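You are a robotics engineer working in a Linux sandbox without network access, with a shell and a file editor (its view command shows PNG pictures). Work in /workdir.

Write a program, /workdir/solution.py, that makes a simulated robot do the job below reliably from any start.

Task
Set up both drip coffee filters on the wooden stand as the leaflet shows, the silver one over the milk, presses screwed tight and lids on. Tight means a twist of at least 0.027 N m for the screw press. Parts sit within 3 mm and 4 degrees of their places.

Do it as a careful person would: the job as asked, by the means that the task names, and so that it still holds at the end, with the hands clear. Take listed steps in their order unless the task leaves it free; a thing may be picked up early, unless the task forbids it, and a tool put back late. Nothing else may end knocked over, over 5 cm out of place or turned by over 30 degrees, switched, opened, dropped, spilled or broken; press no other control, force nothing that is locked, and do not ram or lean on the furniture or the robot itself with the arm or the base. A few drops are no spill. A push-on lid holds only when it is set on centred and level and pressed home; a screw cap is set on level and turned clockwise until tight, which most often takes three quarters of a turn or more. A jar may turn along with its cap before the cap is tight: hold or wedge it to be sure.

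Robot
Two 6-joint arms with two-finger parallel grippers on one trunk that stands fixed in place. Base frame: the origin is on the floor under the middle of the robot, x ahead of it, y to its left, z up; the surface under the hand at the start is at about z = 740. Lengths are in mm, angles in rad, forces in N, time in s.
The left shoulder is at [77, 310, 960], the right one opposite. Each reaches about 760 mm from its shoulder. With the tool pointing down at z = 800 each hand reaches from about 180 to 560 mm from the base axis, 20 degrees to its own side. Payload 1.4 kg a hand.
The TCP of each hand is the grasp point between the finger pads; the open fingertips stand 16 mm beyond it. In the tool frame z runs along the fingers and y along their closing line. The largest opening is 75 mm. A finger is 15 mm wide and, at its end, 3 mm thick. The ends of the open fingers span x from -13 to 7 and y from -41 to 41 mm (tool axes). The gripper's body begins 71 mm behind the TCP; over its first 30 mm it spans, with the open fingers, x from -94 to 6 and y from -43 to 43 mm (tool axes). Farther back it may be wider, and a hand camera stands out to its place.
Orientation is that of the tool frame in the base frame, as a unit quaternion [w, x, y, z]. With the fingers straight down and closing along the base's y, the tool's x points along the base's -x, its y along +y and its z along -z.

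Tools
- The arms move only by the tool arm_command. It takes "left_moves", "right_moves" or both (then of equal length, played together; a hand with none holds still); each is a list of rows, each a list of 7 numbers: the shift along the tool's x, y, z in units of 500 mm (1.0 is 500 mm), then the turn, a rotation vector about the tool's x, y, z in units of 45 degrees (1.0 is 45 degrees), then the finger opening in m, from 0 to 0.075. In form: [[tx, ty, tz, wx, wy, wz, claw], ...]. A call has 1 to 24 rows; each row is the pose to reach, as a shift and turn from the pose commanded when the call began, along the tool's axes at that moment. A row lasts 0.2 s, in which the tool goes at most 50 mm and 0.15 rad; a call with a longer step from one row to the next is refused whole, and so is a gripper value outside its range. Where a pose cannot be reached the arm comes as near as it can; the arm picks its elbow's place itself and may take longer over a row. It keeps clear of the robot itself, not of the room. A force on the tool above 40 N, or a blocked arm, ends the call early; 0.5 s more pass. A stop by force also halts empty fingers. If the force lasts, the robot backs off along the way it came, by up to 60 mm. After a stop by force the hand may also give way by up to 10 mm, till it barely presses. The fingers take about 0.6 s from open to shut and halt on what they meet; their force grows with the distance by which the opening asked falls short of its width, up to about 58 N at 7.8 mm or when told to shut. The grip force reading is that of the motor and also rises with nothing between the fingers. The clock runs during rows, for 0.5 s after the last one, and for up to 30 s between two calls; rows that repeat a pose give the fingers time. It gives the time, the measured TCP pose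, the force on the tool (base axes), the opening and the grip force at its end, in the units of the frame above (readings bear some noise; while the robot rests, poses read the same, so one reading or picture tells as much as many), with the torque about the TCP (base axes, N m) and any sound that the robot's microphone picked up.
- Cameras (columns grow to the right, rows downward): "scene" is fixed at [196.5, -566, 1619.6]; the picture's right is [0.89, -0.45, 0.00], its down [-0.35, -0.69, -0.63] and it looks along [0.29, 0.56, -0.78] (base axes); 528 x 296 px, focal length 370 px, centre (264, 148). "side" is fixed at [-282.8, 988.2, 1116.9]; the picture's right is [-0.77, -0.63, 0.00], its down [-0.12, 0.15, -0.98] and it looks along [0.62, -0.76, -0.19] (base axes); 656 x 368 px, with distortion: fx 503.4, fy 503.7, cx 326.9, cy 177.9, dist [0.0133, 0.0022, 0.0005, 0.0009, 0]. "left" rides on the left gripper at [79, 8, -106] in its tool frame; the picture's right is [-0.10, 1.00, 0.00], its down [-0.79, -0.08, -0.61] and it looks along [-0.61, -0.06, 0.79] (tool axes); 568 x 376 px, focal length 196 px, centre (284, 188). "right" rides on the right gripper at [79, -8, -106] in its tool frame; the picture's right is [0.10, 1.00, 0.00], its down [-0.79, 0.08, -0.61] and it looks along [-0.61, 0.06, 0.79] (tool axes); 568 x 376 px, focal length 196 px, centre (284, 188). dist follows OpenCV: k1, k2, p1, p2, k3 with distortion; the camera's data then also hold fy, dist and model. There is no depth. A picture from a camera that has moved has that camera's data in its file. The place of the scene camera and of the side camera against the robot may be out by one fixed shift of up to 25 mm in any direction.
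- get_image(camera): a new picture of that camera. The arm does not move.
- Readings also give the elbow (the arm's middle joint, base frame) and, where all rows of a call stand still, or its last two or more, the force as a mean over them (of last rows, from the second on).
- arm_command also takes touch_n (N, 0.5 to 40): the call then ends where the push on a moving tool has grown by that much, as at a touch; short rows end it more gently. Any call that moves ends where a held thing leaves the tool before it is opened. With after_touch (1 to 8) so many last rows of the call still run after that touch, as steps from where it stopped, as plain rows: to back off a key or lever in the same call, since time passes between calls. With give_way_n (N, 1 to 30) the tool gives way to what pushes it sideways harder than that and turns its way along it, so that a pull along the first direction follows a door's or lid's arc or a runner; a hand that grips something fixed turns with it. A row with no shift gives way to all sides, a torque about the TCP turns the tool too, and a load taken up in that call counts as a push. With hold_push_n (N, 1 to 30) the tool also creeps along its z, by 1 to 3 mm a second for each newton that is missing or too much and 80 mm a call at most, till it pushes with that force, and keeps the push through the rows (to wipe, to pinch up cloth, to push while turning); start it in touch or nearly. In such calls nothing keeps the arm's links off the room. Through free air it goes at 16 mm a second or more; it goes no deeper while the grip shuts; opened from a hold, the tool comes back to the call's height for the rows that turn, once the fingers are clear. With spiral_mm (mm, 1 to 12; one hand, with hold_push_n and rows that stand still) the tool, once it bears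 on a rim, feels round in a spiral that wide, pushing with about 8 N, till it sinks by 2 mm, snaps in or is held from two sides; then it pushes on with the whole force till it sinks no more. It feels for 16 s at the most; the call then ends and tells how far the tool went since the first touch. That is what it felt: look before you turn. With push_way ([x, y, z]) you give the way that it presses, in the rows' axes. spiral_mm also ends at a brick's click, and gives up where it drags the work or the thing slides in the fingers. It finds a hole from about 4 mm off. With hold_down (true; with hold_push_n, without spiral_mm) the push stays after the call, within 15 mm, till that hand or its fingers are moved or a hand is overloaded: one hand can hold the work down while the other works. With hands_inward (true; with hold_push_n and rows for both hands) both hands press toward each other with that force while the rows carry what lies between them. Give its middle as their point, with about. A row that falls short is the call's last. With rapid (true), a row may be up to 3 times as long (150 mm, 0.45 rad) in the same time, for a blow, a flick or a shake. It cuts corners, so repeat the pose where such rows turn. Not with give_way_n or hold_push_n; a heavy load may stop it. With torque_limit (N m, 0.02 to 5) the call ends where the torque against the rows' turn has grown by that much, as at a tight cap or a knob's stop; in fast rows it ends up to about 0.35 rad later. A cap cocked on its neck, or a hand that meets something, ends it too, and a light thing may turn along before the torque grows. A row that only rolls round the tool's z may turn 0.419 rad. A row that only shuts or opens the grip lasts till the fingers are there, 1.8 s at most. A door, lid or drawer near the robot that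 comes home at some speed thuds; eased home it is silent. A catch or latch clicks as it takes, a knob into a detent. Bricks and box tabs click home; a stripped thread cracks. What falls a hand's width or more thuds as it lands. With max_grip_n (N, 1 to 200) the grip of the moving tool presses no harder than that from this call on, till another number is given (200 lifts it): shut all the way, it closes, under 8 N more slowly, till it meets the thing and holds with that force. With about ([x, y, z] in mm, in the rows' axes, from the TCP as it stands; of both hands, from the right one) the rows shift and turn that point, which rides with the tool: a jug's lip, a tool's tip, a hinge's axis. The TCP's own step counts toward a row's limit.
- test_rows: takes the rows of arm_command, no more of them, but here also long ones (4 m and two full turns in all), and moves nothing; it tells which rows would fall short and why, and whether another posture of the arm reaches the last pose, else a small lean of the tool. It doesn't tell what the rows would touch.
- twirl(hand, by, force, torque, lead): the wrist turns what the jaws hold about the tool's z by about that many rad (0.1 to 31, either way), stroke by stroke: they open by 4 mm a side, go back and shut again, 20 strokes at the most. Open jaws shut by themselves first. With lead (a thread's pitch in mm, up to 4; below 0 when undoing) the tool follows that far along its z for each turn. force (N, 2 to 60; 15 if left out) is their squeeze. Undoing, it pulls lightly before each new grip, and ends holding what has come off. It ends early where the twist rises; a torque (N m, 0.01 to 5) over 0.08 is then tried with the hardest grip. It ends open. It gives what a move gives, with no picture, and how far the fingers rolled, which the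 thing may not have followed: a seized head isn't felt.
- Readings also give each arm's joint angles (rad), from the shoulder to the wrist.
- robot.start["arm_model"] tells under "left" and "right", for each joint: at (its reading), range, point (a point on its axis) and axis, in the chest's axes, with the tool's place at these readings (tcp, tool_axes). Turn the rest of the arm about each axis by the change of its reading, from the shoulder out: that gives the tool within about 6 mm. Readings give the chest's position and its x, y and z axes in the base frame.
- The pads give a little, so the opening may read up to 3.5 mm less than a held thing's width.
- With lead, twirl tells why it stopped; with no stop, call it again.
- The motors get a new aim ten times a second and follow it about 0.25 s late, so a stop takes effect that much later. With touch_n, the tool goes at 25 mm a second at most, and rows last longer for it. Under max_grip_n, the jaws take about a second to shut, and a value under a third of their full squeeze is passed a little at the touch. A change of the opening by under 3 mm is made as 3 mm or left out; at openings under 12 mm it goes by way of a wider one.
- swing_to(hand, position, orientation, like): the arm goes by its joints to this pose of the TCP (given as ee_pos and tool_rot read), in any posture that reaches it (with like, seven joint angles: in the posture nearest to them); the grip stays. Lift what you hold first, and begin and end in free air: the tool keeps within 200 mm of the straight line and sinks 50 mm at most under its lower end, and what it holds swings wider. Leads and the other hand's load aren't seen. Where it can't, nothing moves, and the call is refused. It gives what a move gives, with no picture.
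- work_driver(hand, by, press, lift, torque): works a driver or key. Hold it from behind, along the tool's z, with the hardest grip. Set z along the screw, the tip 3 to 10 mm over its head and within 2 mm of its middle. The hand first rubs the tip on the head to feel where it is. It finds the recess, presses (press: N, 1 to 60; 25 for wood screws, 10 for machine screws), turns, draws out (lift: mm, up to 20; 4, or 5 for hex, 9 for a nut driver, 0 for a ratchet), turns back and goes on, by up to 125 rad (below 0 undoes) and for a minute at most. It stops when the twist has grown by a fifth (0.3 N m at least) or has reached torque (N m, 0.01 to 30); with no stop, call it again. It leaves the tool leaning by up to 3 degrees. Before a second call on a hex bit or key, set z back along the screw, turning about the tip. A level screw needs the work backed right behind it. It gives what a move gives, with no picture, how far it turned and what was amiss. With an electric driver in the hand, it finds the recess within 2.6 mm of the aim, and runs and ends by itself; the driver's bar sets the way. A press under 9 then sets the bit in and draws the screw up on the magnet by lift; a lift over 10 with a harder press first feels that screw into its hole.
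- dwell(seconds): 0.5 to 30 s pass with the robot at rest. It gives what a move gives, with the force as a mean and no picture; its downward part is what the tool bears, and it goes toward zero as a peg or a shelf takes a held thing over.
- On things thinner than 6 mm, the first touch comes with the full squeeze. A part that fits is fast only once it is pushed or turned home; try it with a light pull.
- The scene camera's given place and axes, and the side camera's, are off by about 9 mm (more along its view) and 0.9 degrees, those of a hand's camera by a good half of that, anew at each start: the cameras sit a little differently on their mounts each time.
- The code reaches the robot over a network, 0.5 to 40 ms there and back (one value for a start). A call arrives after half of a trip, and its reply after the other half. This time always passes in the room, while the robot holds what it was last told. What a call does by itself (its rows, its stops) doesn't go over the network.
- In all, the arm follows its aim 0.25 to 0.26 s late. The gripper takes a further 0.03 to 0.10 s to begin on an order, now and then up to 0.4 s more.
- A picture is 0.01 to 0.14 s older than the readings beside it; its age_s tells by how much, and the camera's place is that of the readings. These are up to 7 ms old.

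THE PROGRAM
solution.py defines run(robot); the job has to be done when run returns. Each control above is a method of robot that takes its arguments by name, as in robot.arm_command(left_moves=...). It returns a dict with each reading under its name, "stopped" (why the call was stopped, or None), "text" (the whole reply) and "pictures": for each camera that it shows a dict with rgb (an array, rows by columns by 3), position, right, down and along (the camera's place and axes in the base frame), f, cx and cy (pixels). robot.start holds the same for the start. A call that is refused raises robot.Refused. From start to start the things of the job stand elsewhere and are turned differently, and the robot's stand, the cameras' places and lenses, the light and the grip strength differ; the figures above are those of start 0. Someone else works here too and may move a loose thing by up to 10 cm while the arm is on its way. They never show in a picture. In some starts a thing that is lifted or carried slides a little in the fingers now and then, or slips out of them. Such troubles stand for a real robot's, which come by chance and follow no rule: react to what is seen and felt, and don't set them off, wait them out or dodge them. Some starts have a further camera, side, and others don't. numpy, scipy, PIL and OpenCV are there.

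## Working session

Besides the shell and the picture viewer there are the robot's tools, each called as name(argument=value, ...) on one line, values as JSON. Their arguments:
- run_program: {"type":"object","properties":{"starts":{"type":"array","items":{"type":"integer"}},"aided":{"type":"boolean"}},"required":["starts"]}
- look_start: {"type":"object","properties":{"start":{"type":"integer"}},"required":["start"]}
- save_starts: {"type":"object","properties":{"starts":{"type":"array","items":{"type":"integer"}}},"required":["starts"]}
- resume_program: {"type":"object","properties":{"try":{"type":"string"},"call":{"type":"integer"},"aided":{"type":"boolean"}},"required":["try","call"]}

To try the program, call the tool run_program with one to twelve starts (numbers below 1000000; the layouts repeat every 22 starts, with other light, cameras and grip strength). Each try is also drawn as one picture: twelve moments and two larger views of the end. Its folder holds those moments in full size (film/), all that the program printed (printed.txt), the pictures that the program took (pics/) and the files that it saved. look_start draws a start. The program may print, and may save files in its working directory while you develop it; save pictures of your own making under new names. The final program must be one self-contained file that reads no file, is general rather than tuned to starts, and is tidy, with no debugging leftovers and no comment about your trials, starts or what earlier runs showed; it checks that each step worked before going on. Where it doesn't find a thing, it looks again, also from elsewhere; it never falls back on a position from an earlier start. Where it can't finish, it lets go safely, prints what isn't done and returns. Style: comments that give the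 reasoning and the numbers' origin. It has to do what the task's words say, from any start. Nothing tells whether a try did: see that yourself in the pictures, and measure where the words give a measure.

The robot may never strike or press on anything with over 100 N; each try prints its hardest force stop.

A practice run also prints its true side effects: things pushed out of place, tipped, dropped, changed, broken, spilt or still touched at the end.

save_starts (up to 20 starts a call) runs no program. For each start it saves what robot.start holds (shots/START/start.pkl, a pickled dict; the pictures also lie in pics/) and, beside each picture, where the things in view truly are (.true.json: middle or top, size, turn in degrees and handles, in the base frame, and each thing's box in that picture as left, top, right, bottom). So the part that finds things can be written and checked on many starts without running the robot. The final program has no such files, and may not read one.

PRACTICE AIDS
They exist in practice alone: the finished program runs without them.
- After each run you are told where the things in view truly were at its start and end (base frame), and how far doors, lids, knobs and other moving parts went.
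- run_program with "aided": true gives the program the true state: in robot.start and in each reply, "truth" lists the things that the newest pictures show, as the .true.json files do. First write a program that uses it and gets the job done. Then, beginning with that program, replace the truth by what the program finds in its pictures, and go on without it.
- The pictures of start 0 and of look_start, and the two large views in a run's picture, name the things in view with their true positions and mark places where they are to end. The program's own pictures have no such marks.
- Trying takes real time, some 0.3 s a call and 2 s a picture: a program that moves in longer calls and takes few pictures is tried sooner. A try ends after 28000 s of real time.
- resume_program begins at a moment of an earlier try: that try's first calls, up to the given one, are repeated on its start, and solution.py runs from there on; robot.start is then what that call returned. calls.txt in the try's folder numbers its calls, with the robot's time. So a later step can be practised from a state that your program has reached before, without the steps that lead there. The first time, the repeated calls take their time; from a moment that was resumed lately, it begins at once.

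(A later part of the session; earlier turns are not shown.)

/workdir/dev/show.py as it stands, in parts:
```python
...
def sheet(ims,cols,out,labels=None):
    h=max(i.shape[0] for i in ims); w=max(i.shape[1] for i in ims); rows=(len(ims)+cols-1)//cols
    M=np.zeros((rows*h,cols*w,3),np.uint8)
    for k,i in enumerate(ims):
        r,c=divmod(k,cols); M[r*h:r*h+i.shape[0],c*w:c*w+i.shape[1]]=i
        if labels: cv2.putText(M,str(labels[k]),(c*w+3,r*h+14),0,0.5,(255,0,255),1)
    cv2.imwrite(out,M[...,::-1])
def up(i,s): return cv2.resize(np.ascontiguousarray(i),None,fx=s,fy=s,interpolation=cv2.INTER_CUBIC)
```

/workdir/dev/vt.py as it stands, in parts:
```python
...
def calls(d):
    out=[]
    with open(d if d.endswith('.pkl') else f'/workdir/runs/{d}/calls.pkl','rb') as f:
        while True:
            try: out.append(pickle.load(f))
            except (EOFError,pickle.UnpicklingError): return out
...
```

```bash
cd /workdir && cat src/e_finding.py src/f_planning.py
```

```text
def brown_patch(view):
    """The ground points of the largest patch of the stand's brown in the middle of the table."""
    red, green, blue = cv2.blur(view.image, (3, 3)).transpose(2, 0, 1) + 1
    brown = (red > 1.24 * green) & (red < 2.2 * green) & (green < 1.65 * blue) & (red > 50) & (view.free > 0)
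    brown = cv2.morphologyEx(brown.astype(np.uint8), cv2.MORPH_OPEN, np.ones((5, 5), np.uint8))
    patches = [view.ground(contour[:, 0] + 0.5, (TABLE + STAND_TOP) / 2)[:, :2].astype(np.float32)
               for contour in cv2.findContours(brown, cv2.RETR_EXTERNAL, cv2.CHAIN_APPROX_NONE)[0]]
    patches = [patch for patch in patches if norm(patch - [500, 0]).max() < 380]
    return max(patches, key=cv2.contourArea, default=None)


def sight_stand(view):
    """The stand as this one view alone has it, or None."""
    patch = brown_patch(view)
    if patch is None:
        return None
    centre, sides, angle = cv2.minAreaRect(patch)
    if not (190 < max(sides) < 310 and 100 < min(sides) < 190):
        return None
    stand = Stand(centre, np.radians(angle + 90 * (sides[1] > sides[0])))
    stand.loosen([20, 20, 20, 0.06, 0.06, 0.1])
    fit([view], [stand], (10, 8, 5, 3, 2))
    return stand if stand.agreement > 0.6 else None


def calibrate(views):
    """Find the stand, and with it, as a target of known size, the errors of the arms that took these views."""
    sightings = [(view, stand) for view in views for stand in [sight_stand(view)] if stand]
    hands = list(dict.fromkeys(view.hand for view in views))
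    if any(sum(view.hand is hand for view, _ in sightings) < 2 for hand in hands):
        return None
    heading = sightings[0][1].turn[:, 0]
    stand = Stand(np.median([seen.position[:2] for _, seen in sightings], 0), np.arctan2(heading[1], heading[0]))
    stand.loosen([50, 50, 0, 0, 0, 0.3])
    matches = []
    for view, seen in sightings:
        local, *found = match(view, seen, [], 2)
        matches.append((view, stand, local if seen.turn[:, 0] @ heading > 0 else local * [-1, -1, 1], *found))
    adjust(matches, [stand, *hands, *dict(sightings)], (30, 30, 10, 3, 1, 1))
    for view in views:
        view.update()
    fit(views, [stand], (6, 4, 2), also=[*hands, *views])
    return stand


LEANS = np.array([UP] + [rot(UP * way) @ rot([0.28, 0, 0]) @ UP for way in np.radians(np.arange(0, 360, 30))])


def settle_on(views, part, positions, axes, others):
    """Move the part to the likeliest of these poses and refine that. Gives how sure that find is, 0 to 1."""
    best = likeness(views, part.shape, positions, axes, 1.2, others).argmax()
    part.put(positions[best], leaning(axes[best]), [5, 5, 3, 0.1, 0.1, 0])
    fit(views, [part], (4, 2), others)
    return part.agreement * likeness(views, part.shape, part.position[None], part.axis[None], 0.7, others)[0]


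def candidates(views, shape, known, clutter):
    """The likeliest places for this shape on the views' side of the table, upright or leaning off a board."""
    hand = views[0].hand
    places = grid(np.arange(280, 740, 4), hand.side * np.arange(-40, 560, 4), [BOARD - 2])
    places = places[norm((places - hand.chain.points[0])[:, :2]) < REACH]
    for thing in known + clutter:
        places = places[thing.distance(places + 10 * UP) > 0]
    scores = likeness(views, shape, places, np.tile(UP, (len(places), 1)), 1.3, known)
    near = grid(*[np.linspace(-1, 1, 9) * (6 + shape.height / 8)] * 2, [0])
    axes = np.repeat(LEANS, len(near), 0)
    for _ in range(5):
        place = places[scores.argmax()]
        scores[norm(places - place) < 30] = -1
        feet = place + np.tile(near, (len(LEANS), 1)) - (axes - UP) * [1, 1, 0] * shape.height / 2
        part = Part("", shape)
        sureness = settle_on(views, part, feet, axes, known)
        middle = part.position + part.axis * shape.height / 2
        if norm((middle - hand.chain.points[0])[:2]) < REACH and all(
                thing.distance(part.position + 10 * UP) > 0 for thing in known + clutter):
            yield sureness, part, silverness(views, part)


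REACH = 690.0


def silverness(views, part):
    """Above 0 for what belongs to the silver filter. The presses are alike, so the left one does."""
    if part.shape is PRESS:
        return part.position[1]
    ratios = []
    for view in views:
        frame = toward(view.eye, part.position, part.axis)[0]
        spots = [[6, 0, 22], [25, 0, 14]] if part.shape is GLASS else [[10, y, part.shape.height / 3] for y in (-12, 12)]
        (first, second), shown = view.colours(part.position + np.array(spots) @ frame.T)
        if shown.all() and part.shape is GLASS:
            # Milk is a lit surface 22 mm up over a shaded wall (1.5 times as bright); an empty glass is nearly even.
            ratios.append(first.sum() / second.sum() / 1.33)
        elif shown.all():
            # Red paint gives 3 times as much red as green, steel about as much.
            ratios.append(1.8 * (first[1] + second[1]) / (first[0] + second[0]))
    return np.median(ratios) - 1 if ratios else 0.0


def find_trug(views):
    """The blue trug as two boxes, its rim and the washing heaped in it, or none."""
    cells = grid(np.arange(250, 850, 4), np.arange(-850, 850, 4), [TRUG_RIM])
    shown, blue = np.zeros(len(cells)), np.zeros(len(cells))
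    for view in views:
        colours, seen = view.colours(cells)
        shown += seen
        blue += seen & (colours[:, 2] > 1.25 * colours[:, 0]) & (colours[:, 1] > colours[:, 0])
    points = cells[(shown >= 3) & (blue == shown), :2].astype(np.float32)
    if len(points) < 200:
        return []
    points = points[norm(points - np.median(points, 0)) < 260]
    centre, sides, angle = cv2.minAreaRect(points)
    return [Box(centre, np.radians(angle), np.array(sides) / 2 + 2 - inset, top)
            for inset, top in ((0, TRUG_RIM), (25, TRUG_RIM + 35))]


TRUG_RIM = 825.0


def find_parts(views, missing, known, clutter):
    """Search for these parts. What is found is blanked out for the rest. Gives those that weren't found."""
    known, lost = list(known), []
    for shape in (SAUCER, LID, CHAMBER, PRESS, GLASS):
        wanted = [part for part in missing if part.shape is shape]
        if not wanted:
            continue
        pool = [entry for hand in {view.hand for view in views}
                for entry in candidates([view for view in views if view.hand is hand], shape, known, clutter)]
        finds = []
        for sureness, seen, silver in sorted(pool, key=lambda entry: -entry[0]):
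            if sureness > 0.2 and all(norm(seen.position - other.position) > 40 for _, other in finds):
                finds.append((silver, seen))
        note("pool", shape.name, sorted([round(float(e[0]), 2) for e in pool])[::-1][:4], [round(float(f[0]), 2) for f in finds[:2]])
        finds = sorted(finds[:len(wanted)], key=lambda find: -find[0])
        if len(finds) < len(wanted):
            lost += wanted
            continue
        for part, (_, seen) in zip(wanted, finds):
            part.put(seen.position, seen.turn, [5, 5, 3, 0.1, 0.1, 0])
            known.append(part)
    return lost


PAD = np.array([2.5, 0.0, 11.0])
TILTS = range(10, 76, 5)


def planned_hold(shape, tilt):
    """A hold is the part's foot and its axis in the tool frame. This one has the pads on the axis at grip height."""
    axis = facing(0, tilt)[2]
    return PAD - axis * shape.grip_height, axis


def stance(hold, position, axis, yaw):
    """The tool's pose that has a part held so at this position and along this axis, the hand headed along yaw."""
    foot, up = hold
    across = unit([0, 1, 0] - up[1] * up)
    tool = leaning(axis) @ rot(UP * np.radians(yaw)) @ np.array([np.cross(across, up), across, up])
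    return position - tool @ foot, tool


def raised(pose, height):
    return pose[0] + UP * height, pose[1]


def backed(pose, distance):
    """Drawn back halfway between straight up and along the fingers, which lifts the low camera as it goes."""
    return pose[0] + unit(UP - pose[1][:, 2]) * distance, pose[1]


def part_balls(shape, hold):
    foot, axis = hold
    radius = max(wall[0] for wall in shape.walls)
    ring = arc(radius, 0, 0, 2 * np.pi, 12)[:, :3] @ leaning(axis).T
    return np.hstack([foot + np.vstack([ring, np.zeros(3)]), np.zeros((13, 1))])


def clearances(poses, balls, obstacles, floor=BOARD):
    """For each pose, how near these balls of the hand come to the obstacles and, all but the fingers, to the floor."""
    points = np.array([position + balls[:, :3] @ tool.T for position, tool in poses])
    nearest = np.where(balls[:, 3] > 0, points[..., 2] - floor, np.inf)
    for obstacle in obstacles:
        nearest = np.minimum(nearest, obstacle.distance(points))
    return (nearest - balls[:, 3]).min(1)


def strain(arm, poses, balls, obstacles, floor=BOARD):
    """What speaks against working through these poses: 0 is easy, 10 tight, infinity out of the question."""
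    joints = [arm.solve(pose) for pose in poses]
    if any(q is None for q in joints):
        return np.inf
    room = clearances(poses, balls, obstacles, floor).min()
    if room < 0:
        return np.inf
    return max(16 - room, 0) ** 2 / 10 + 25 * max(1.2 - joints[0][2], 0)


def best_heading(arm, shape, hold, position, axis, obstacles, hover):
    """The strain and the yaw of the easiest way to have the part there, come down to it by hover mm, and draw back."""
    balls, options = hand_balls(shape.opening), []
    for aside in range(-80, 81, 10):
        yaw = arm.bearing(position) + aside
        pose = stance(hold, position, axis, yaw)
        poses = [pose, raised(pose, hover), backed(pose, 35), backed(pose, 75)]
        tilt = np.degrees(np.arccos(-pose[1][2, 2]))
        liking = abs(aside) / 30 + abs(tilt - 28) / 15
        options.append((strain(arm, poses, balls, obstacles, min(BOARD, position[2])) + liking, yaw))
    return min(options)


def route(arm, goal, obstacles):
    """The stops of the lowest way to the goal, up, across and down, that keeps 25 mm clear once it is under way."""
    start, balls = arm.pose, hand_balls(max(arm.opening, arm.read("grip_width")))
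    if arm.held:
        balls = np.vstack([balls, part_balls(arm.held.shape, arm.hold) + [0, 0, 0, 12]])

    def lifted(pose, height):
        pose = raised(pose, max(height - pose[0][2], 0))
        inward = unit((arm.chain.points[0] - pose[0]) * [1, 1, 0])
        for _ in range(20):
            if arm.solve(pose) is not None:
                break
            pose = pose[0] + 8 * inward, pose[1]
        return pose

    options = []
    for height in range(760, 1081, 20):
        stops = [start, lifted(start, height), lifted(goal, height), goal]
        poses = [start] + [pose for a, b in zip(stops, stops[1:])
                           for pose in between(a, b, np.linspace(0, 1, int(gap(a, b) / 15) + 2)[1:])]
        if all(arm.solve(pose) is not None for pose in poses[1:]):
            room, points = clearances(poses, balls, obstacles, TABLE), np.array([pose[0] for pose in poses])
            wanted = np.minimum(room[0] + 0.4 * norm(points - start[0]), room[-1] + 0.4 * norm(points - goal[0]))
            shortfall = (np.minimum(wanted, 25) - room).max()
            options.append((max(shortfall, 1), height, [b for a, b in zip(stops, stops[1:]) if gap(a, b) > 1]))
            if shortfall <= 1:
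                break
    if not options:
        raise Trouble(f"the {arm.name} arm has no way to {goal[0].round()}")
    note("route", round(min(options, key=lambda option: option[:2])[0]), min(options, key=lambda option: option[:2])[1])
    return min(options, key=lambda option: option[:2])[2] or [goal]
```

```bash
cd /workdir && cat src/g_job.py dev/hook.py dev/e2.py dev/build.sh
```

```text
SURVEY = [(400, 330, 960, 0, 25), (380, 530, 950, 0, 22), (440, 420, 920, -25, 25), (500, 320, 920, 0, 35),
          (430, 330, 910, 5, 10), (440, 170, 920, 30, 25), (470, 200, 920, -5, 35), (390, 140, 910, -50, 15),
          (470, 70, 920, -10, 42), (400, 170, 940, -75, 25)]
LEVELS = (GLASS, SAUCER, CHAMBER, PRESS, LID)
SQUEEZE = 22.0


class Lost(Trouble):
    """A thing isn't where it was last seen."""


class Job:
    def __init__(self, robot):
        self.robot = robot
        self.arms = [Arm(robot, name) for name in ("left", "right")]
        self.stand, self.clutter = None, []
        self.parts = [Part(f"{colour} filter's {shape.name}", shape) for shape in LEVELS for colour in ("silver", "red")]
        for index, part in enumerate(self.parts):
            part.side = 1 - 2 * (index % 2)
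            if part.shape is not GLASS:
                part.below = self.parts[index - (4 if part.shape is LID else 2)]

    def things(self, but=None):
        return [self.stand] + [part for part in self.parts if part is not but]

    def obstacles(self, part=None, at=None):
        """All that the hand must keep off, which the part in work and the stack that stands at this place are not."""
        return self.clutter + [thing for thing in self.things(part) if at is None or thing is self.stand
                               or norm((thing.position - at)[:2]) > 30]

    def stack(self, part):
        return [other for other in self.parts if other.seated and other.side == part.side]

    def seat(self, part):
        recess = self.stand.recess(part.side)
        if part.below is None:
            return recess
        under = part.below.position
        aside = (recess - under) * [1, 1, 0]
        return under + aside * min(0.5, 0.5 / (norm(aside) + 1e-6)) + UP * part.shape.rise

    def survey(self):
        views = []
        for arm in self.arms:
            own = [View(arm, self.robot.start["pictures"][arm.name], OPEN)]
            for x, y, z, yaw, tilt in SURVEY:
                arm.move((np.array([x, y * arm.side, z]), facing(yaw * arm.side, tilt)))
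                own.append(arm.look())
            arm.move(arm.rest)
            fit_camera_mount(own)
            views += own
        self.stand = calibrate(views)
        if self.stand is None:
            raise Trouble("the stand wasn't found")
        if self.stand.turn[1, 0] < 0:
            self.stand.put(self.stand.position, rot(UP * np.pi) @ self.stand.turn, [20, 20, 0, 0, 0, 0.1])
        self.clutter = find_trug(views)
        lost = find_parts(views, self.parts, [self.stand], self.clutter)
        if lost:
            raise Trouble(f"the {lost[0].name} wasn't found")
        for part in self.parts:
            if part.lean < 5:
                part.put([*part.position[:2], BOARD], np.eye(3), [5, 5, 0.5, 0.002, 0.002, 0])
        fit(views, self.things(), (3, 2), also=self.arms + views)
        note("surveyed", self)

    def travel(self, arm, goal, opening=None):
        arm.trim = np.zeros(6)
        for other in self.arms:
            if other is not arm and gap(other.pose, other.rest) > 30:
                self.travel(other, other.rest)
        stops = route(arm, goal, self.obstacles(arm.held))
        arm.opening = arm.opening if opening is None else opening
        arm.move(*stops, speed=22 if arm.held else 32)

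    def plan(self, part):
        """The arm and the tilt to take the part with."""
        seat, shape, options = self.seat(part), part.shape, []
        for arm in self.arms:
            for tilt in TILTS:
                hold = planned_hold(shape, tilt)
                take = best_heading(arm, shape, hold, part.position, part.axis, self.obstacles(part, part.position), 20)
                give = best_heading(arm, shape, hold, seat, UP, self.obstacles(part, seat), shape.entry + 15)
                options.append((take[0], 1.5 * give[0], arm, tilt, take[1]))
        direct = min(options, key=lambda option: option[0] + option[1])
        take, give = (min(options, key=lambda option: option[k]) for k in (0, 1))
        note("plan", part.name, [(round(o[0], 1), round(o[1], 1), o[2].name, o[3]) for o in (direct, take, give)])
        if not np.isfinite(take[0] + give[1]):
            raise Trouble(f"the {part.name} is out of reach")
        if direct[0] + direct[1] <= take[0] + give[1] + 8:
            return (*direct[2:], None)
        for cost, _, arm, tilt, yaw in sorted(options, key=lambda option: option[0]):
            spot = self.free_spot(part, [(arm, planned_hold(shape, tilt)), (give[2], planned_hold(shape, give[3]))])
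            if spot is not None and np.isfinite(cost):
                return arm, tilt, yaw, spot
        raise Trouble(f"there is no room to set the {part.name} down")

    def free_spot(self, part, holds):
        """A place on the bare table in front of the boards where each of these arms can have the part, held so."""
        spots, options = grid(np.arange(290, 361, 35), np.arange(-240, 241, 40), [TABLE]), []
        for obstacle in self.obstacles(part):
            spots = spots[obstacle.distance(spots + 10 * UP) > 55]
        for spot in spots:
            cost = sum(best_heading(arm, part.shape, hold, spot, UP, self.obstacles(part), 20)[0] for arm, hold in holds)
            options.append((cost + norm(spot - part.position) / 200, tuple(spot)))
        cost, spot = min(options, default=(np.inf, None))
        note("spot", round(cost, 1), spot)
        return np.array(spot) if np.isfinite(cost) else None

    def sight(self, arm, part, views, prior):
        """Look at a part that the hand is coming up to, and trim the arm's readings to match."""
        view, others = arm.look(), self.things(part)
        views.append(view)
        if len(views) == 1:
            near = part.position + grid(*[np.arange(-14, 15, 2)] * 2, [0])
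            settle_on(views, part, near, np.tile(part.axis, (len(near), 1)), others)
        part.renew(*prior, [6, 6, 1.5, 0.03, 0.03, 0])
        fit(views, [part], (4, 2, 2), others, also=views)
        arm.trim = view.error.value.copy()
        fit([view], [part], (2,), others, still=True)
        note("sight", arm, part)
        if part.agreement < 0.5:
            raise Lost(f"the {part.name} isn't where it was")

    def pick(self, arm, part, tilt, yaw):
        shape, views, prior = part.shape, [], (part.position, part.turn)
        hold = planned_hold(shape, tilt)

        def grasp():
            return stance(hold, part.position, part.axis, yaw)

        self.travel(arm, backed(grasp(), 75), shape.opening)
        self.sight(arm, part, views, prior)
        arm.move(backed(grasp(), 22), speed=15)
        self.sight(arm, part, views, prior)
        for _ in range(4):
            arm.move(grasp(), speed=8)
            self.sight(arm, part, views, prior)
            miss = (arm.pose[0] - grasp()[0]) @ part.turn
            note("grasp miss", miss)
            if abs(miss[2]) < (1.3 if shape.height < 40 else 3) and norm(miss[:2]) < 2:
                break
            arm.move(backed(grasp(), 8), speed=8)
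        else:
            raise Trouble(f"the fingers didn't come to the {part.name}")
        position, tool = arm.pose
        arm.grip(0, max_grip_n=SQUEEZE)
        arm.held, arm.hold = part, (((part.position - position) @ tool) * [1, 0, 1], part.axis @ tool)
        part.seated = False
        self.check_grip(arm)
        arm.move(raised(arm.pose, 20), speed=8, lift=shape.weight)
        self.measure_hold(arm, arm.look())

    def check_grip(self, arm):
        part = arm.held
        note("width", arm.read("grip_width"), arm.read("gripper_force"))
        if abs(arm.read("grip_width") - part.shape.grip_width) > 3.5:
            raise Trouble(f"the {part.name} isn't between the pads")

    def measure_hold(self, arm, view):
        part, (foot, axis) = arm.held, arm.hold
        part.put(view.position + view.tool @ foot, leaning(view.tool @ axis), [3, 1, 3, 0.01, 0.05, 0.01], view.tool)
        fit([view], [part], (5, 3, 2, 2))
        if part.agreement < 0.5:
            holds = [(PAD + turn @ (foot - PAD - axis * slide) + [ahead, 0, 0], turn @ axis)
                     for swing, slide, ahead in grid(np.arange(-0.6, 0.61, 0.05), np.arange(-6, 40, 2), np.arange(-8, 9, 2))
                     for turn in [rot([0, swing, 0])]]
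            feet, axes = np.array(holds).transpose(1, 0, 2) @ view.tool.T
            settle_on([view], part, view.position + feet, axes, [])
        arm.hold = (part.position - view.position) @ view.tool, part.axis @ view.tool
        view.others = [copy.copy(part)]
        note("hold", arm, part)
        if part.agreement < 0.4:
            raise Trouble(f"the {part.name} isn't to be seen in the hand")

    def sight_seat(self, arm):
        """Look at the held part and the stack under it. Gives the way from the part's foot to its seat."""
        part, view = arm.held, arm.look()
        self.check_grip(arm)
        self.measure_hold(arm, view)
        stack = self.stack(part)
        view.error = Unknown(2 * view.error.spread)
        view.error.value += arm.trim
        view.update()
        self.stand.loosen(np.zeros(6))
        for lower in stack:
            lower.loosen([1, 1, 0, 0, 0, 0])
        seen = [self.stand] + [lower for lower in stack if lower.shape is not PRESS]
        fit([view], seen, (5, 3, 2, 2), [thing for thing in self.things(part) if thing not in seen], also=[view])
        arm.trim = view.error.value + view.q - arm.q
        part.put(view.position + view.tool @ arm.hold[0], leaning(view.tool @ arm.hold[1]), np.zeros(6))
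        note("seat", arm, part, self.seat(part) - part.position, seen)
        if (part.below or self.stand).agreement < 0.4:
            raise Lost(f"the seat of the {part.name} isn't where it was")
        return self.seat(part) - part.position

    def place(self, arm):
        part, shape = arm.held, arm.held.shape
        cost, yaw = best_heading(arm, shape, arm.hold, self.seat(part), UP, self.obstacles(part, self.seat(part)),
                                 shape.entry + 15)
        if not np.isfinite(cost):
            raise Trouble(f"held as it is, the {part.name} can't be brought to its seat")

        def over(height):
            return stance(arm.hold, self.seat(part) + UP * height, UP, yaw)

        self.travel(arm, over(shape.entry + 22))
        self.sight_seat(arm)
        for _ in range(8):
            arm.move(over(shape.entry + 3), speed=6)
            way = self.sight_seat(arm)
            if norm(way[:2]) < 1.3:
                arm.move(over(-2), speed=4, free=False)
                way = self.sight_seat(arm)
                if way[2] > -2.5:
                    return
            arm.move(raised(arm.pose, shape.entry + 10 + way[2]), speed=6)
        raise Trouble(f"the {part.name} didn't go into its seat")

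    def let_go(self, arm):
        part = arm.held
        arm.lift = 0.0
        arm.grip(part.shape.opening)
        arm.held = None
        arm.move(backed(arm.pose, 15), backed(arm.pose, 70), speed=12)

    def set_down(self, arm, spot):
        part = arm.held
        yaw = best_heading(arm, part.shape, arm.hold, spot, UP, self.obstacles(part), 20)[1]
        self.travel(arm, stance(arm.hold, spot + 25 * UP, UP, yaw))
        self.check_grip(arm)
        self.measure_hold(arm, arm.look())
        arm.move(stance(arm.hold, spot - 3 * UP, UP, yaw), speed=6, free=False)
        self.let_go(arm)
        part.put(spot, np.eye(3), np.zeros(6))

    def check_seated(self, arm, part):
        view, stack = arm.look(), self.stack(part)
        view.error = Unknown(2 * view.error.spread)
        part.put(self.seat(part), np.eye(3), [2, 2, 3, 0.08, 0.08, 0])
        for lower in stack:
            lower.loosen([1, 1, 0, 0, 0, 0])
        self.stand.loosen(np.zeros(6))
        seen = [self.stand, *stack, part]
        fit([view], seen, (6, 4, 2, 2), [thing for thing in self.things() if thing not in seen], also=[view])
        way = self.seat(part) - part.position
        note("seated", arm, part, way, seen)
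        if part.agreement < 0.4 or abs(way[2]) > 2.5 or norm(way[:2]) > 3.5 or part.lean > 3.5:
            raise Trouble(f"the {part.name} doesn't sit right")
        part.put([*part.position[:2], self.seat(part)[2]], np.eye(3), np.zeros(6))
        part.seated = True

    def set_in(self, part):
        for _ in range(3):
            arm, tilt, yaw, spot = self.plan(part)
            self.pick(arm, part, tilt, yaw)
            if spot is None:
                self.place(arm)
                self.let_go(arm)
                self.check_seated(arm, part)
                return arm
            self.set_down(arm, spot)


# ---- dev hook
import pickle, time, traceback
np.set_printoptions(precision=1, suppress=True, linewidth=200)
class Recorder:
    def __init__(s, robot):
        s._r = robot; s.start = robot.start; s.Refused = robot.Refused; s.f = open('calls.pkl', 'wb'); s.n = 0; s.truth = {}; s.t = 0; s.all = []
        pickle.dump(('start', {}, robot.start), s.f); s.note(robot.start)
    def note(s, r):
        s.t = r.get('time_s', s.t); s.seen = [t for t in r.get('truth', []) if 'size' in t]
        s.truth.update({(t['name'], 'press' in t['name'] and t['centre'][1] > 0): t for t in s.seen}); s.all = list(s.truth.values())
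    def __getattr__(s, name):
        def call(**kw):
            r = getattr(s._r, name)(**kw); s.n += 1
            pickle.dump((name, kw, {k: v for k, v in r.items() if k != 'text' or r.get('stopped')}), s.f); s.f.flush(); s.note(r)
            return r
        return call

LOGF = open('log.txt', 'w'); G = {}; DATA = []
KEY = {'glass': ('glass of', 'tumbler'), 'saucer': ('silver filter saucer', 'red filter saucer'), 'chamber': ('silver filter chamber', 'red filter chamber'), 'press': ('screw press',) * 2, 'lid': ('silver filter lid', 'red filter lid')}
def true_of(part, seen=None):
    seen = G['r'].seen if seen is None else seen
    if isinstance(part, Stand): c = [t for t in seen if 'stand' in t['name']]
    else: c = [t for t in seen if KEY[part.shape.name][part.side < 0] in t['name']]
    t = min(c, key=lambda t: norm(np.array(t['centre']) - part.position), default=None)
    return None if t is None or norm(np.array(t['centre']) - part.position) > 150 else t
def middle(part): return part.position + part.axis * part.shape.height / 2
def to_true(p): return G['turn'] @ (p - G['mine']) + G['true'] if 'turn' in G else p
def err(part):
    t = true_of(part)
    return '?' if t is None else '%s t%d/%d' % (to_true(middle(part)) - t['centre'], part.lean, t['tilt'])
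def note(kind, *a):
    r = G['r']; o = a
    if kind == 'surveyed':
        J = G['job'] = a[0]; t = true_of(J.stand, r.all)
        if t:
            d = (t['yaw'] - np.degrees(np.arctan2(J.stand.turn[1, 0], J.stand.turn[0, 0])) + 90) % 180 - 90
            G.update(turn=rot(UP * np.radians(d)), mine=J.stand.position, true=np.array([*t['centre'][:2], TABLE])); r.seen = r.all
        o = [err(p) for p in J.parts] + [np.degrees(h.error.value[3:6]) for h in J.arms] + [h.mount_shift for h in J.arms] + [(b.position, b.half) for b in J.clutter[:1]]
    if kind == 'sight': o = 'a%.2f' % a[1].agreement, err(a[1]), 'trim', a[0].trim * 1e3
    if kind == 'hold':
        foot, ax = a[0].hold; o = 'a%.2f' % a[1].agreement, 'pad(ahead,side,h)', (PAD - foot) @ stance(a[0].hold, np.zeros(3), UP, 0)[1].T, 'tilt %.1f %.1f' % (np.degrees(np.arctan2(-ax[0], -ax[2])), np.degrees(ax[1])), err(a[1])
    if kind in ('seat', 'seated'):
        arm, part, way, seen = a; J = G['job']; t = true_of(part); u = true_of(part.below or J.stand); Y = rot(UP * np.arctan2(arm.pose[1][0, 1] * -1, arm.pose[1][1, 1]))
        mine = part.position - (part.below.position if part.below else J.stand.recess(part.side)); tw = None
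        if t and u:
            c = np.array(u['centre'], float)
            if part.below is None:
                d = rot(UP * np.radians(u['yaw']))[:, 0] * 60; c = min(c + d, c - d, key=lambda p: norm(p[:2] - t['centre'][:2]))
            tw = (np.array(t['centre']) - c) * [1, 1, 0] @ Y + UP * (t['foot_top_z'][0] - J.seat(part)[2])
        o = 'rel', mine * [1, 1, 0] @ Y - UP * way[2], 'true', tw, 't%.1f/%s' % (part.lean, t and t['tilt']), 'a', ' '.join('%.2f' % s.agreement for s in seen), 'trim', arm.trim * 1e3, 'F', arm.read('contact_force')
        DATA.append(dict(kind=kind, n=r.n, shape=part.shape.name, side=part.side, arm=arm.name, mine=mine @ Y, way=way @ Y, true=tw, tilt=np.degrees(np.arccos(-arm.pose[1][2, 2]))))
    print('%d %.0fs %s' % (r.n, r.t, kind), *o, file=LOGF, flush=True)
def begin(robot):
    G['r'] = robot = Recorder(robot); return robot
def finish():
    pickle.dump(DATA, open('data.pkl', 'wb'))
def run(robot):
    robot=begin(robot); J=Job(robot); done=''
    try:
        J.survey()
        for sh in LEVELS:
            for p in sorted([p for p in J.parts if p.shape is sh],key=lambda p:-J.stand.recess(p.side)[0]):
                J.set_in(p); done+=sh.name[0]
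    except Exception as e:
        note('FAIL',traceback.format_exc() if not isinstance(e,Trouble) else e); print(repr(e))
    print(done); finish()
#!/bin/bash
# usage: build.sh [hook files...]
cd /workdir; cat src/[a-y]_*.py "$@" > solution.py; python -m py_compile solution.py && wc -l solution.py
```

```bash
cd /workdir && cat dev/vt.py dev/show.py; for s in 12 13 14; do echo == $s; cat runs/018_start$s/log.txt | cut -c1-220; done
```

```text
import sys,pickle,time,glob; sys.path.insert(0,'/workdir/dev')
exec(''.join(open(f).read() for f in sorted(glob.glob('/workdir/src/[a-y]_*.py'))))
from show import *; from truth import truth
np.set_printoptions(precision=1,suppress=True,linewidth=190)
def start(s): return pickle.load(open(f'/workdir/shots/{s}/start.pkl','rb'))
SH={'glass of':GLASS,'tumbler':GLASS,'saucer':SAUCER,'chamber':CHAMBER,'screw press':PRESS,'filter lid':LID}
def true_things(T):
    out=[]
    for t in T:
        if 'stand' in t['name']: out.insert(0,Stand(t['centre'][:2],np.radians(t['yaw'])))
        for k,sh in SH.items():
            if k in t['name'] and t['tilt']<2: out.append(Part(t['name'],sh,[*t['centre'][:2],t['foot_top_z'][0]]))
    return out
def overlay(v,things,s=2,col=(0,255,0),others=None,mask=False):
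    im=up(v.image.clip(0,255).astype(np.uint8),s)
    if mask: im[up(v.free,s)==0,2]=160
    for t in things:
        P,T=t.edges(v.eye,3.5*norm(v.eye-t.position)/v.focal); px,n,_=v.normals(P,T); k=v.shows(px)
        for o in (others or things): k&=~o.hides(v.eye,P)
        for u in px[k]: cv2.circle(im,tuple(((u*s-.5)*16).astype(int).tolist()),9,col,-1,cv2.LINE_AA,4)
    return im
def crop(im,v,X,r,s=2,size=400):
    u=(v.project(np.array(X,float))[0]*s).astype(int); r=int(r*s); im=np.pad(im,((r,r),(r,r),(0,0))); u=u.clip(0,np.array(im.shape[1::-1])-2*r)
    return cv2.resize(im[u[1]:u[1]+2*r,u[0]:u[0]+2*r],(size,size),interpolation=cv2.INTER_AREA if 2*r>size else cv2.INTER_LINEAR)
def resid(V,things,acc,maxd=400,reach=2):
    for v in V:
        for t in things:
            if norm(v.eye-t.position)>maxd: continue
            loc,tg,n,w=match(v,t,things,reach)
            if not len(loc): continue
            P=t.position+loc@t.turn.T; miss,wr=v.misfit(P,tg,n); g=wr[:,:3]@t.turn; e=(v.eye-t.position)@t.turn
            for l,m,gg,ww in zip(loc,miss,g,w):
                if t.name=='stand':
                    c=np.array([np.sign(l[0])*60,0]); r=norm(l[:2]-c)
                    if abs(r-RECESS_RADIUS)<.1: o=unit(l[:2]-c); key=('stand','recess',0)
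                    else: ax=int(abs(abs(l[1])-STAND_HALF[1])<.01); o=np.eye(2)[ax]*np.sign(l[ax]); key=('stand','xy'[ax],round(l[2]))
                    key+=('near' if o@(e[:2]-l[:2])>0 else 'far',)
                else:
                    r=round(float(norm(l[:2])),1); o=unit(l[:2]); z=round(float(l[2]),1); sh=t.shape
                    nm=t.name.replace('filter ','')[:12]
                    if any(abs(r-a)<.06 and abs(z-b)<.06 for a,b,_ in sh.rims): key=(nm,r,z,'near' if o@unit(e[:2])>0.5 else 'far' if o@unit(e[:2])<-0.5 else 'side')
                    else: key=(nm,r,'wall','')
                acc.setdefault(key,[]).append((m,gg[:2]@o,gg[2],ww))
def report(acc):
    last=None
    for k in sorted(acc,key=str):
        a=np.array(acc[k]); w=a[:,3]/(1+(a[:,0]/0.7)**2); g=np.hypot(a[:,1],a[:,2]); sg=np.sign(a[:,1]+1e-9)
        d=-a[:,0]*sg/g
        print(('\n%-13s'%k[0] if k[0]!=last else '')+' |%s %s %s: %+.1f~%.1f w%.1f'%(*k[1:],np.median(d),1.48*np.median(abs(d-np.median(d))),a[:,3].mean()),end=''); last=k[0]
    print()
def calls(d):
    out=[]
    with open(d if d.endswith('.pkl') else f'/workdir/runs/{d}/calls.pkl','rb') as f:
        while True:
            try: out.append(pickle.load(f))
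            except (EOFError,pickle.UnpicklingError): return out
def pics(C,cam): return [r['pictures'][cam] for n,k,r in C if n=='get_image' and k['camera']==cam]
def survey_views(d):
    C=calls(d); st=C[0][2]; H=[Hand(st,h) for h in ('left','right')]
    V=[[View(h,p,75) for p in [st['pictures'][h.name]]+pics(C,h.name)] for h in H]
    T={}
    for n,k,r in C:
        for t in r.get('truth',[]):
            if 'size' in t: T[t['name'],t['centre'][1]>0]=t
    return H,V,list(T.values())
NOTES=[]
def note(*a): NOTES.append(a)
import sys,pickle,cv2,numpy as np
def sheet(ims,cols,out,labels=None):
    h=max(i.shape[0] for i in ims); w=max(i.shape[1] for i in ims); rows=(len(ims)+cols-1)//cols
    M=np.zeros((rows*h,cols*w,3),np.uint8)
    for k,i in enumerate(ims):
        r,c=divmod(k,cols); M[r*h:r*h+i.shape[0],c*w:c*w+i.shape[1]]=i
        if labels: cv2.putText(M,str(labels[k]),(c*w+3,r*h+14),0,0.5,(255,0,255),1)
    cv2.imwrite(out,M[...,::-1])
def up(i,s): return cv2.resize(np.ascontiguousarray(i),None,fx=s,fy=s,interpolation=cv2.INTER_CUBIC)
== 12
42 58s pool saucer [0.69, 0.62, 0.26, 0.23] [-0.48, 0.7]
42 58s pool lid [0.7, 0.65, 0.23, 0.2] [-0.3, 0.87]
42 58s pool chamber [0.67, 0.64, 0.37, 0.29] [-0.6, 0.55]
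42 58s pool press [0.57, 0.55, 0.26, 0.16] [300.2, -311.64]
42 58s pool glass [0.48, 0.42, 0.15, 0.14] [0.16, -0.18]
42 58s surveyed [-0.4  2.2 -0. ] t0/0 [ 4.3 -0.6  0.3] t17/18 [ 1.  -1.3  1. ] t0/0 [-2.2  1.2  1. ] t0/0 [-1.   3.  -0.1] t0/0 [ 3.6 -2.4  0.2] t0/0 [-3.   2.3  0.5] t0/0 [ 1.9 -2.   0.4] t0/0 [-2.6  3.3  1.1] t0/0 [ 1.
42 58s plan red filter's glass [(np.float64(6.8), np.float64(3.7), 'right', 65), (np.float64(2.0), np.float64(inf), 'right', 75), (np.float64(inf), np.float64(0.7), 'right', 35)]
42 58s route 1 760
44 74s sight a0.75 [ 2.6 -0.3  0.8] t17/18 trim [-0.   0.5  0.3  0.2 -0.   0.1]
46 76s sight a0.60 [ 1.2 -0.5  1.3] t17/18 trim [ 0.1  0.4  0.2  0.3 -0.1  0.1]
48 78s sight a0.59 [ 0.9 -0.7  1.3] t17/18 trim [ 0.6 -0.6 -0.1  0.4  0.3 -0.9]
48 78s grasp miss [-0.4 -0.8  3.8]
51 80s sight a0.57 [ 0.9 -1.   1.2] t17/18 trim [ 1.2 -0.3 -0.1  0.  -0.8  0.9]
51 80s grasp miss [-0.3 -1.1  5.3]
54 83s sight a0.61 [ 1.2 -1.3  1. ] t17/18 trim [ 1.  -0.8  0.2  1.1 -0.9  1.2]
54 83s grasp miss [-2.  -2.2  3.1]
57 86s sight a0.61 [ 1.2 -1.6  1. ] t17/18 trim [ 1.6  0.1 -0.1 -0.4  0.  -0.7]
57 86s grasp miss [ 2.3 -1.8  1.5]
58 87s FAIL the fingers didn't come to the red filter's glass
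== 13
42 57s pool saucer [0.68, 0.62, 0.34, 0.23] [0.72, -0.48]
42 57s pool lid [0.71, 0.68, 0.22, 0.16] [-0.39, 0.77]
42 57s pool chamber [0.69, 0.65, 0.3, 0.27] [-0.65, 0.47]
42 57s pool press [0.59, 0.57, 0.27, 0.2] [368.15, -304.23]
42 57s pool glass [0.42, 0.36, 0.1, 0.09] [-0.19, 0.22]
42 57s surveyed [1.6 0.7 0.1] t0/0 [-0.1 -1.6  0.5] t0/0 [-0.8 -1.3  1.4] t0/0 [-0.5  1.2  1. ] t0/0 [0.6 1.9 0.6] t0/0 [ 1.2 -3.1  0.1] t0/0 [1.4 2.  0.4] t0/0 [-0.3 -2.4  0.6] t0/0 [0.7 3.3 1.1] t0/0 [-0.7 -2.4  1.4] t
42 57s plan silver filter's glass [(np.float64(0.8), np.float64(1.2), 'left', 40), (np.float64(0.8), np.float64(1.2), 'left', 40), (np.float64(6.4), np.float64(0.2), 'left', 30)]
42 57s route 1 760
44 73s sight a0.70 [0.3 1.5 0.6] t0/0 trim [ 0.1  0.5  0.4  0.3 -0.1  0.1]
46 75s sight a0.55 [0.9 2.  0.6] t0/0 trim [ 0.7 -0.1  0.3  0.8 -0.4  0.2]
48 77s sight a0.72 [0.3 2.5 0.9] t0/0 trim [-0.2  0.2  0.4 -0.8  0.3 -0.2]
48 77s grasp miss [-0.5 -0.3 -0.9]
50 80s width 55.3 17.4
52 82s hold a0.75 pad(ahead,side,h) [ 0.1  0.  56.6] tilt 40.5 0.3 [0.9 2.8 3.3] t0/1
52 82s route 1 880
54 86s width 55.3 17.7
54 86s hold a0.78 pad(ahead,side,h) [ 0.7  0.5 56.2] tilt 39.6 0.4 [-0.1 -0.9  2.6] t1/0
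54 86s seat rel [-0.  -2.2 32.6] true [-0.3 -1.7 32. ] t0.9/0 a 0.70 trim [ 0.2  1.7  4.3 -2.8  5.   3.1] F [-0.9  0.6 -0.8]
56 88s width 55.3 17.5
56 88s hold a0.78 pad(ahead,side,h) [ 1.1  0.4 56.2] tilt 39.5 0.6 [1.1 0.8 3.1] t0/1
56 88s seat rel [ 2.1 -1.7 14.7] true [ 1.6 -0.9 14. ] t0.6/1 a 0.68 trim [ 4.5  3.7  3.9 -3.6  0.2 -0.3] F [-0.8  0.4 -2.2]
59 91s width 55.3 17.7
59 91s hold a0.73 pad(ahead,side,h) [ 1.   0.4 56.2] tilt 39.5 0.6 [1.  2.  2.9] t0/2
59 91s seat rel [-0.5  0.2 13.4] true [-0.1  0.6 12. ] t0.3/2 a 0.67 trim [ 4.2  3.4  4.5 -4.3 -0.8 -1.8] F [-0.5  0.1 -1.5]
61 94s width 55.3 17.6
61 94s hold a0.63 pad(ahead,side,h) [ 1.   0.4 56.2] tilt 39.5 0.6 [1.4 1.4 2.5] t0/1
61 94s seat rel [0.6 0.4 1. ] true [-0.1  0.6  0. ] t0.1/1 a 0.72 trim [ 3.6  5.   3.2 -5.2 -0.8 -1.4] F [ 1.9 -0.9 -0.8]
65 98s seated rel [-0.6  1.4 -0. ] true [-0.1  0.6  0. ] t1.4/0 a 0.71 0.53 trim [ 3.6  5.   3.2 -5.2 -0.8 -1.4] F [ 0.2 -0.8  0.2]
65 98s plan red filter's glass [(np.float64(0.8), np.float64(1.2), 'right', 40), (np.float64(0.8), np.float64(1.2), 'right', 40), (np.float64(inf), np.float64(0.2), 'left', 30)]
65 98s route 1 760
66 103s route 1 760
68 107s sight a0.65 [ 0.2 -1.   0.7] t0/0 trim [-0.1  0.3  0.2  0.3  0.1 -0. ]
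70 109s sight a0.73 [-0.2 -1.1  0.8] t0/0 trim [-0.   0.1 -0.1 -0.4 -0.   0. ]
72 110s sight a0.75 [ 0.2 -1.3  0.6] t0/0 trim [ 0.8 -0.   0.2 -0.2 -0.1 -0. ]
72 110s grasp miss [-0.8  1.3  0.2]
74 113s width 54.9 18.1
76 115s hold a0.78 pad(ahead,side,h) [-1.2 -0.  59.8] tilt 42.2 -0.3 [ 2.3 -0.5  2.5] t1/0
76 115s route 1 880
78 119s width 54.9 18.1
78 119s hold a0.73 pad(ahead,side,h) [ 0.7 -0.4 59.3] tilt 39.9 -0.0 [-0.3  1.1  2.3] t2/2
78 119s seat rel [ 3.3  1.8 34.3] true [ 1.2  2.1 33. ] t2.6/2 a 0.72 trim [-1.   4.  -2.   1.8  0.6 -3.3] F [ 0.6  0.  -1. ]
80 121s width 54.9 18.5
80 121s hold a0.72 pad(ahead,side,h) [ 0.3 -0.  59.5] tilt 40.1 -0.1 [ 1.3 -0.4  1.7] t0/1
80 121s seat rel [ 1.   1.7 13.9] true [-0.1  1.8 13. ] t0.1/1 a 0.64 trim [ 4.4  5.6 -3.6 -0.   1.6 -3.7] F [-0.7 -0.8 -1.5]
83 124s width 54.9 18.0
83 124s hold a0.73 pad(ahead,side,h) [ 0.2 -0.3 59.3] tilt 40.9 -0.1 [ 0.6 -0.5  2. ] t0/0
83 124s seat rel [ 2.3 -0.4 15.9] true [ 1.8 -0.7 15. ] t0.3/0 a 0.66 trim [ 4.4  4.2 -2.9 -1.4  3.  -4.8] F [-0.6  0.3 -0.6]
86 126s width 54.9 18.9
86 126s hold a0.73 pad(ahead,side,h) [-1.  -0.3 59.9] tilt 41.7 0.0 [ 1.2 -0.4  1.8] t0/0
86 126s seat rel [-0.2  0.6 11.8] true [-0.7  1.  12. ] t0.9/0 a 0.67 trim [ 3.1  4.7 -3.2 -0.9  2.6 -3.6] F [ 0.4  0.9 -0.6]
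88 128s width 54.9 19.2
88 128s hold a0.60 pad(ahead,side,h) [-2.3  0.  60. ] tilt 40.2 0.1 [2.8 0.6 1.4] t1/1
88 128s seat rel [3.7 0.2 0.3] true [-0.7  1.  -0. ] t1.7/1 a 0.70 trim [ 4.   5.6 -1.8 -1.5  3.6 -3.1] F [1.  0.  0.2]
92 133s seated rel [ 1.5 -0.4 -0.8] true [-0.7  1.   0. ] t0.2/0 a 0.66 0.63 trim [ 4.   5.6 -1.8 -1.5  3.6 -3.1] F [ 1.4  0.5 -0.1]
92 133s plan silver filter's saucer [(np.float64(1.6), np.float64(2.2), 'left', 50), (np.float64(0.1), np.float64(inf), 'right', 30), (np.float64(inf), np.float64(0.2), 'left', 30)]
92 133s route 1 760
93 137s route 1 860
96 144s sight a0.75 [-0.9 -2.3  3.2] t0/0 trim [-0.1  2.   1.4  1.5  0.1 -0.1]
98 146s sight a0.20 [-0.5 -3.4  3. ] t1/0 trim [-0.6  0.1  0.1  0.6  0.3 -0.2]
98 146s FAIL the silver filter's saucer isn't where it was
== 14
42 58s pool saucer [0.69, 0.63, 0.32, 0.28] [-0.49, 0.83]
42 58s pool lid [0.74, 0.71, 0.27, 0.24] [0.79, -0.25]
42 58s pool chamber [0.69, 0.68, 0.33, 0.32] [0.5, -0.61]
42 58s pool press [0.6, 0.58, 0.15, 0.1] [312.02, -393.02]
42 58s pool glass [0.46, 0.42, 0.1, 0.09] [0.19, -0.23]
42 58s surveyed [-0.4  1.4 -0. ] t0/0 [ 2.5 -0.6  0.4] t0/0 [ 1.4 -1.3  1.3] t16/16 [-1.7  2.2  0.8] t0/0 [-0.7  4.2  0.2] t0/0 [ 3.8 -0.8  0.3] t0/0 [-0.9  2.5  0.2] t0/0 [ 3.5 -1.8  0.4] t0/0 [-2.   4.1  1.1] t0/0 [ 2.
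42 58s plan red filter's glass [(np.float64(0.1), np.float64(0.2), 'right', 30), (np.float64(0.1), np.float64(0.2), 'right', 30), (np.float64(0.1), np.float64(0.2), 'right', 30)]
42 58s route 1 760
44 74s sight a0.79 [ 2.2 -0.5  0.2] t0/0 trim [-0.  -0.1 -0.   0.1  0.  -0. ]
46 76s sight a0.70 [ 2.9 -1.4 -0.2] t0/0 trim [ 2.  -0.7 -0.1  0.5  0.1 -0.3]
48 78s sight a0.76 [ 2.1 -2.2  0.3] t0/0 trim [ 1.7 -0.   0.3  0.5  0.3 -0.4]
48 78s grasp miss [0.8 1.3 0.6]
50 80s width 55.0 19.7
52 82s hold a0.83 pad(ahead,side,h) [ 2.4 -0.2 58.5] tilt 30.7 0.2 [ 1.9 -3.   2.4] t0/0
52 82s route 1 880
54 86s width 55.0 19.7
54 86s hold a0.76 pad(ahead,side,h) [ 2.3 -0.1 58.4] tilt 30.5 0.0 [1.2 0.8 1.9] t0/1
54 86s seat rel [ 0.8  0.6 32.5] true [-1.1  1.1 32. ] t0.4/1 a 0.79 trim [ 3.3  0.3  3.4 -4.8  8.3 -3.4] F [1.3 0.9 0. ]
56 88s width 55.0 19.7
56 88s hold a0.75 pad(ahead,side,h) [ 2.2 -0.  58.4] tilt 30.5 -0.0 [ 2.3 -0.8  1. ] t0/1
56 88s seat rel [ 1.   1.2 14.7] true [-1.1  1.1 14. ] t0.2/1 a 0.77 trim [ 7.2  2.5  0.  -2.9  7.3 -4.3] F [ 0.8 -0.5 -1. ]
59 91s width 55.0 19.8
59 91s hold a0.76 pad(ahead,side,h) [ 2.2  0.  58.4] tilt 30.5 -0.1 [ 2.  -1.9  1.4] t0/1
59 91s seat rel [ 0.4  1.2 15. ] true [-1.1  1.1 15. ] t0.2/1 a 0.77 trim [ 8.3  3.3  2.5 -5.   7.7 -3.9] F [-0.1 -0.2 -1.1]
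61 93s width 55.0 19.5
61 93s hold a0.69 pad(ahead,side,h) [ 1.5  0.3 57.9] tilt 29.3 -0.2 [ 3.1 -1.7  1.2] t1/1
61 93s seat rel [ 3.9 -1.   1.9] true [ 0.2 -0.7  1. ] t1.4/1 a 0.77 trim [ 8.4  3.2  0.8 -6.7  7.1 -3.9] F [ 0.5  1.1 -0.3]
65 97s seated rel [ 0.9 -0.2 -0.6] true [-1.2 -1.1  0. ] t0.8/0 a 0.78 0.67 trim [ 8.4  3.2  0.8 -6.7  7.1 -3.9] F [ 1.1 -0.5 -0.4]
65 97s plan silver filter's glass [(np.float64(0.1), np.float64(0.2), 'left', 30), (np.float64(0.1), np.float64(0.2), 'left', 30), (np.float64(0.1), np.float64(0.2), 'left', 30)]
65 97s route 1 760
66 102s route 1 760
68 106s sight a0.74 [-0.5  1.4  0.3] t0/0 trim [ 0.   0.4  0.3  0.2 -0.   0. ]
70 108s sight a0.71 [-0.7  1.5  0.5] t0/0 trim [ 0.3  0.3  0.  -0.1  0.1 -0.1]
72 110s sight a0.77 [-0.8  1.7  0.8] t0/0 trim [ 0.7  0.6  0.1  0.2 -0.2  0. ]
72 110s grasp miss [0.8 0.7 0.1]
74 112s width 55.0 20.2
76 114s hold a0.74 pad(ahead,side,h) [ 1.1  0.5 59.1] tilt 30.0 -0.2 [0.8 4.1 2.3] t1/0
76 114s route 1 880
78 118s width 55.0 20.4
78 118s hold a0.78 pad(ahead,side,h) [ 3.1  1.2 58.1] tilt 29.9 0.1 [ 0.2 -0.9  1.9] t0/1
78 118s seat rel [-2.7 -0.9 34.8] true [-2.5 -0.6 33. ] t0.2/1 a 0.68 trim [-0.9  1.8  0.2  1.5  3.8 -1.7] F [ 0.   0.1 -1.9]
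80 120s width 55.0 20.2
80 120s hold a0.73 pad(ahead,side,h) [ 3.6  1.  57.7] tilt 29.8 0.3 [-0.6  0.6  2.3] t0/1
80 120s seat rel [ 0.2 -0.2 15. ] true [ 1.6  0.2 13. ] t0.3/1 a 0.69 trim [ 1.7  1.5  0.2  0.6  3.7 -1.5] F [ 0.5  0.1 -1.5]
82 122s width 55.0 19.9
82 122s hold a0.65 pad(ahead,side,h) [ 2.   1.5 58.6] tilt 30.0 0.5 [ 1.2 -0.6  1.3] t0/1
82 122s seat rel [2.  0.4 1.7] true [1.6 0.2 1. ] t0.2/1 a 0.70 trim [-0.2  1.7 -0.3  1.1  4.4 -1.8] F [-1.6  1.7  2.4]
86 126s seated rel [-0.3  0.9  0.9] true [ 1.1  1.1 -0. ] t0.2/0 a 0.71 0.75 trim [-0.2  1.7 -0.3  1.1  4.4 -1.8] F [ 0.6 -0.5 -0.1]
86 126s plan red filter's saucer [(np.float64(0.8), np.float64(1.2), 'left', 40), (np.float64(0.1), np.float64(18.4), 'left', 30), (np.float64(inf), np.float64(0.2), 'right', 30)]
86 126s route 1 760
88 130s sight a0.83 [-2.   4.2  1.1] t0/0 trim [ 0.2  0.3  0.2  0.2 -0.1  0. ]
90 131s sight a0.80 [-2.4  3.9  1.4] t0/0 trim [-0.4  0.8 -0.1 -0.1  0.2 -0. ]
92 133s sight a0.75 [-2.7  3.7  1.6] t0/0 trim [-0.7  0.7 -0.3 -0.3  0.2  0. ]
92 133s grasp miss [-0.3  0.3 -0.5]
94 135s width 57.7 18.9
96 137s hold a0.78 pad(ahead,side,h) [ 0.6  1.  16.7] tilt 40.0 -0.1 [-2.4  2.1  1.6] t0/0
96 137s route 1 900
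99 144s width 57.7 19.2
99 144s hold a0.78 pad(ahead,side,h) [ 0.1  1.2 16.9] tilt 40.2 -0.1 [ 1.5 -0.5  2. ] t0/1
99 144s seat rel [ 0.7 -0.7 30.1] true [ 0.  0. 29.] t0.2/1 a 0.76 0.49 trim [-2.4  1.2  1.3  3.6  2.2 -2.3] F [-0.5 -0.4  1.6]
101 146s width 57.7 18.8
101 146s hold a0.79 pad(ahead,side,h) [ 0.3  1.2 16.8] tilt 40.3 -0.1 [3.2 0.9 2.8] t0/0
101 146s seat rel [-0.5 -0.6  9.7] true [-1.6 -1.1  9. ] t0.1/0 a 0.79 0.73 trim [ 1.6  0.9  3.   0.5  1.2 -3.6] F [-0.2  0.4  0.2]
103 148s width 57.7 19.3
103 148s hold a0.77 pad(ahead,side,h) [ 0.6  1.1 16.7] tilt 40.4 -0.1 [3.3 2.1 1.9] t0/0
103 148s seat rel [ 1.6 -0.1  0.9] true [ 0.6 -0.8  0. ] t0.3/0 a 0.76 0.78 trim [ 3.4  1.5  2.   0.4  1.8 -4. ] F [-1.  -0.3  0.7]
107 152s seated rel [ 1.1 -0.4  0.7] true [ 0.6 -0.8  0. ] t4.0/0 a 0.76 0.65 0.51 trim [ 3.4  1.5  2.   0.4  1.8 -4. ] F [ 0.9 -0.2  0.1]
107 152s FAIL the red filter's saucer doesn't sit right
```

```bash
cd /workdir && cat > dev/t13.py <<'EOF'
from vt import *
C=calls('018_start13'); 
ims=[C[i][2]['pictures']['left']['rgb'] for i in (96,98)]
C=calls('018_start14'); ims+=[C[i][2]['pictures']['left']['rgb'] for i in (103,107)]
sheet([up(i,1.5) for i in ims],2,'/workdir/pics/a.png')
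EOF
cd dev && python t13.py
```

```text
(no output)
```

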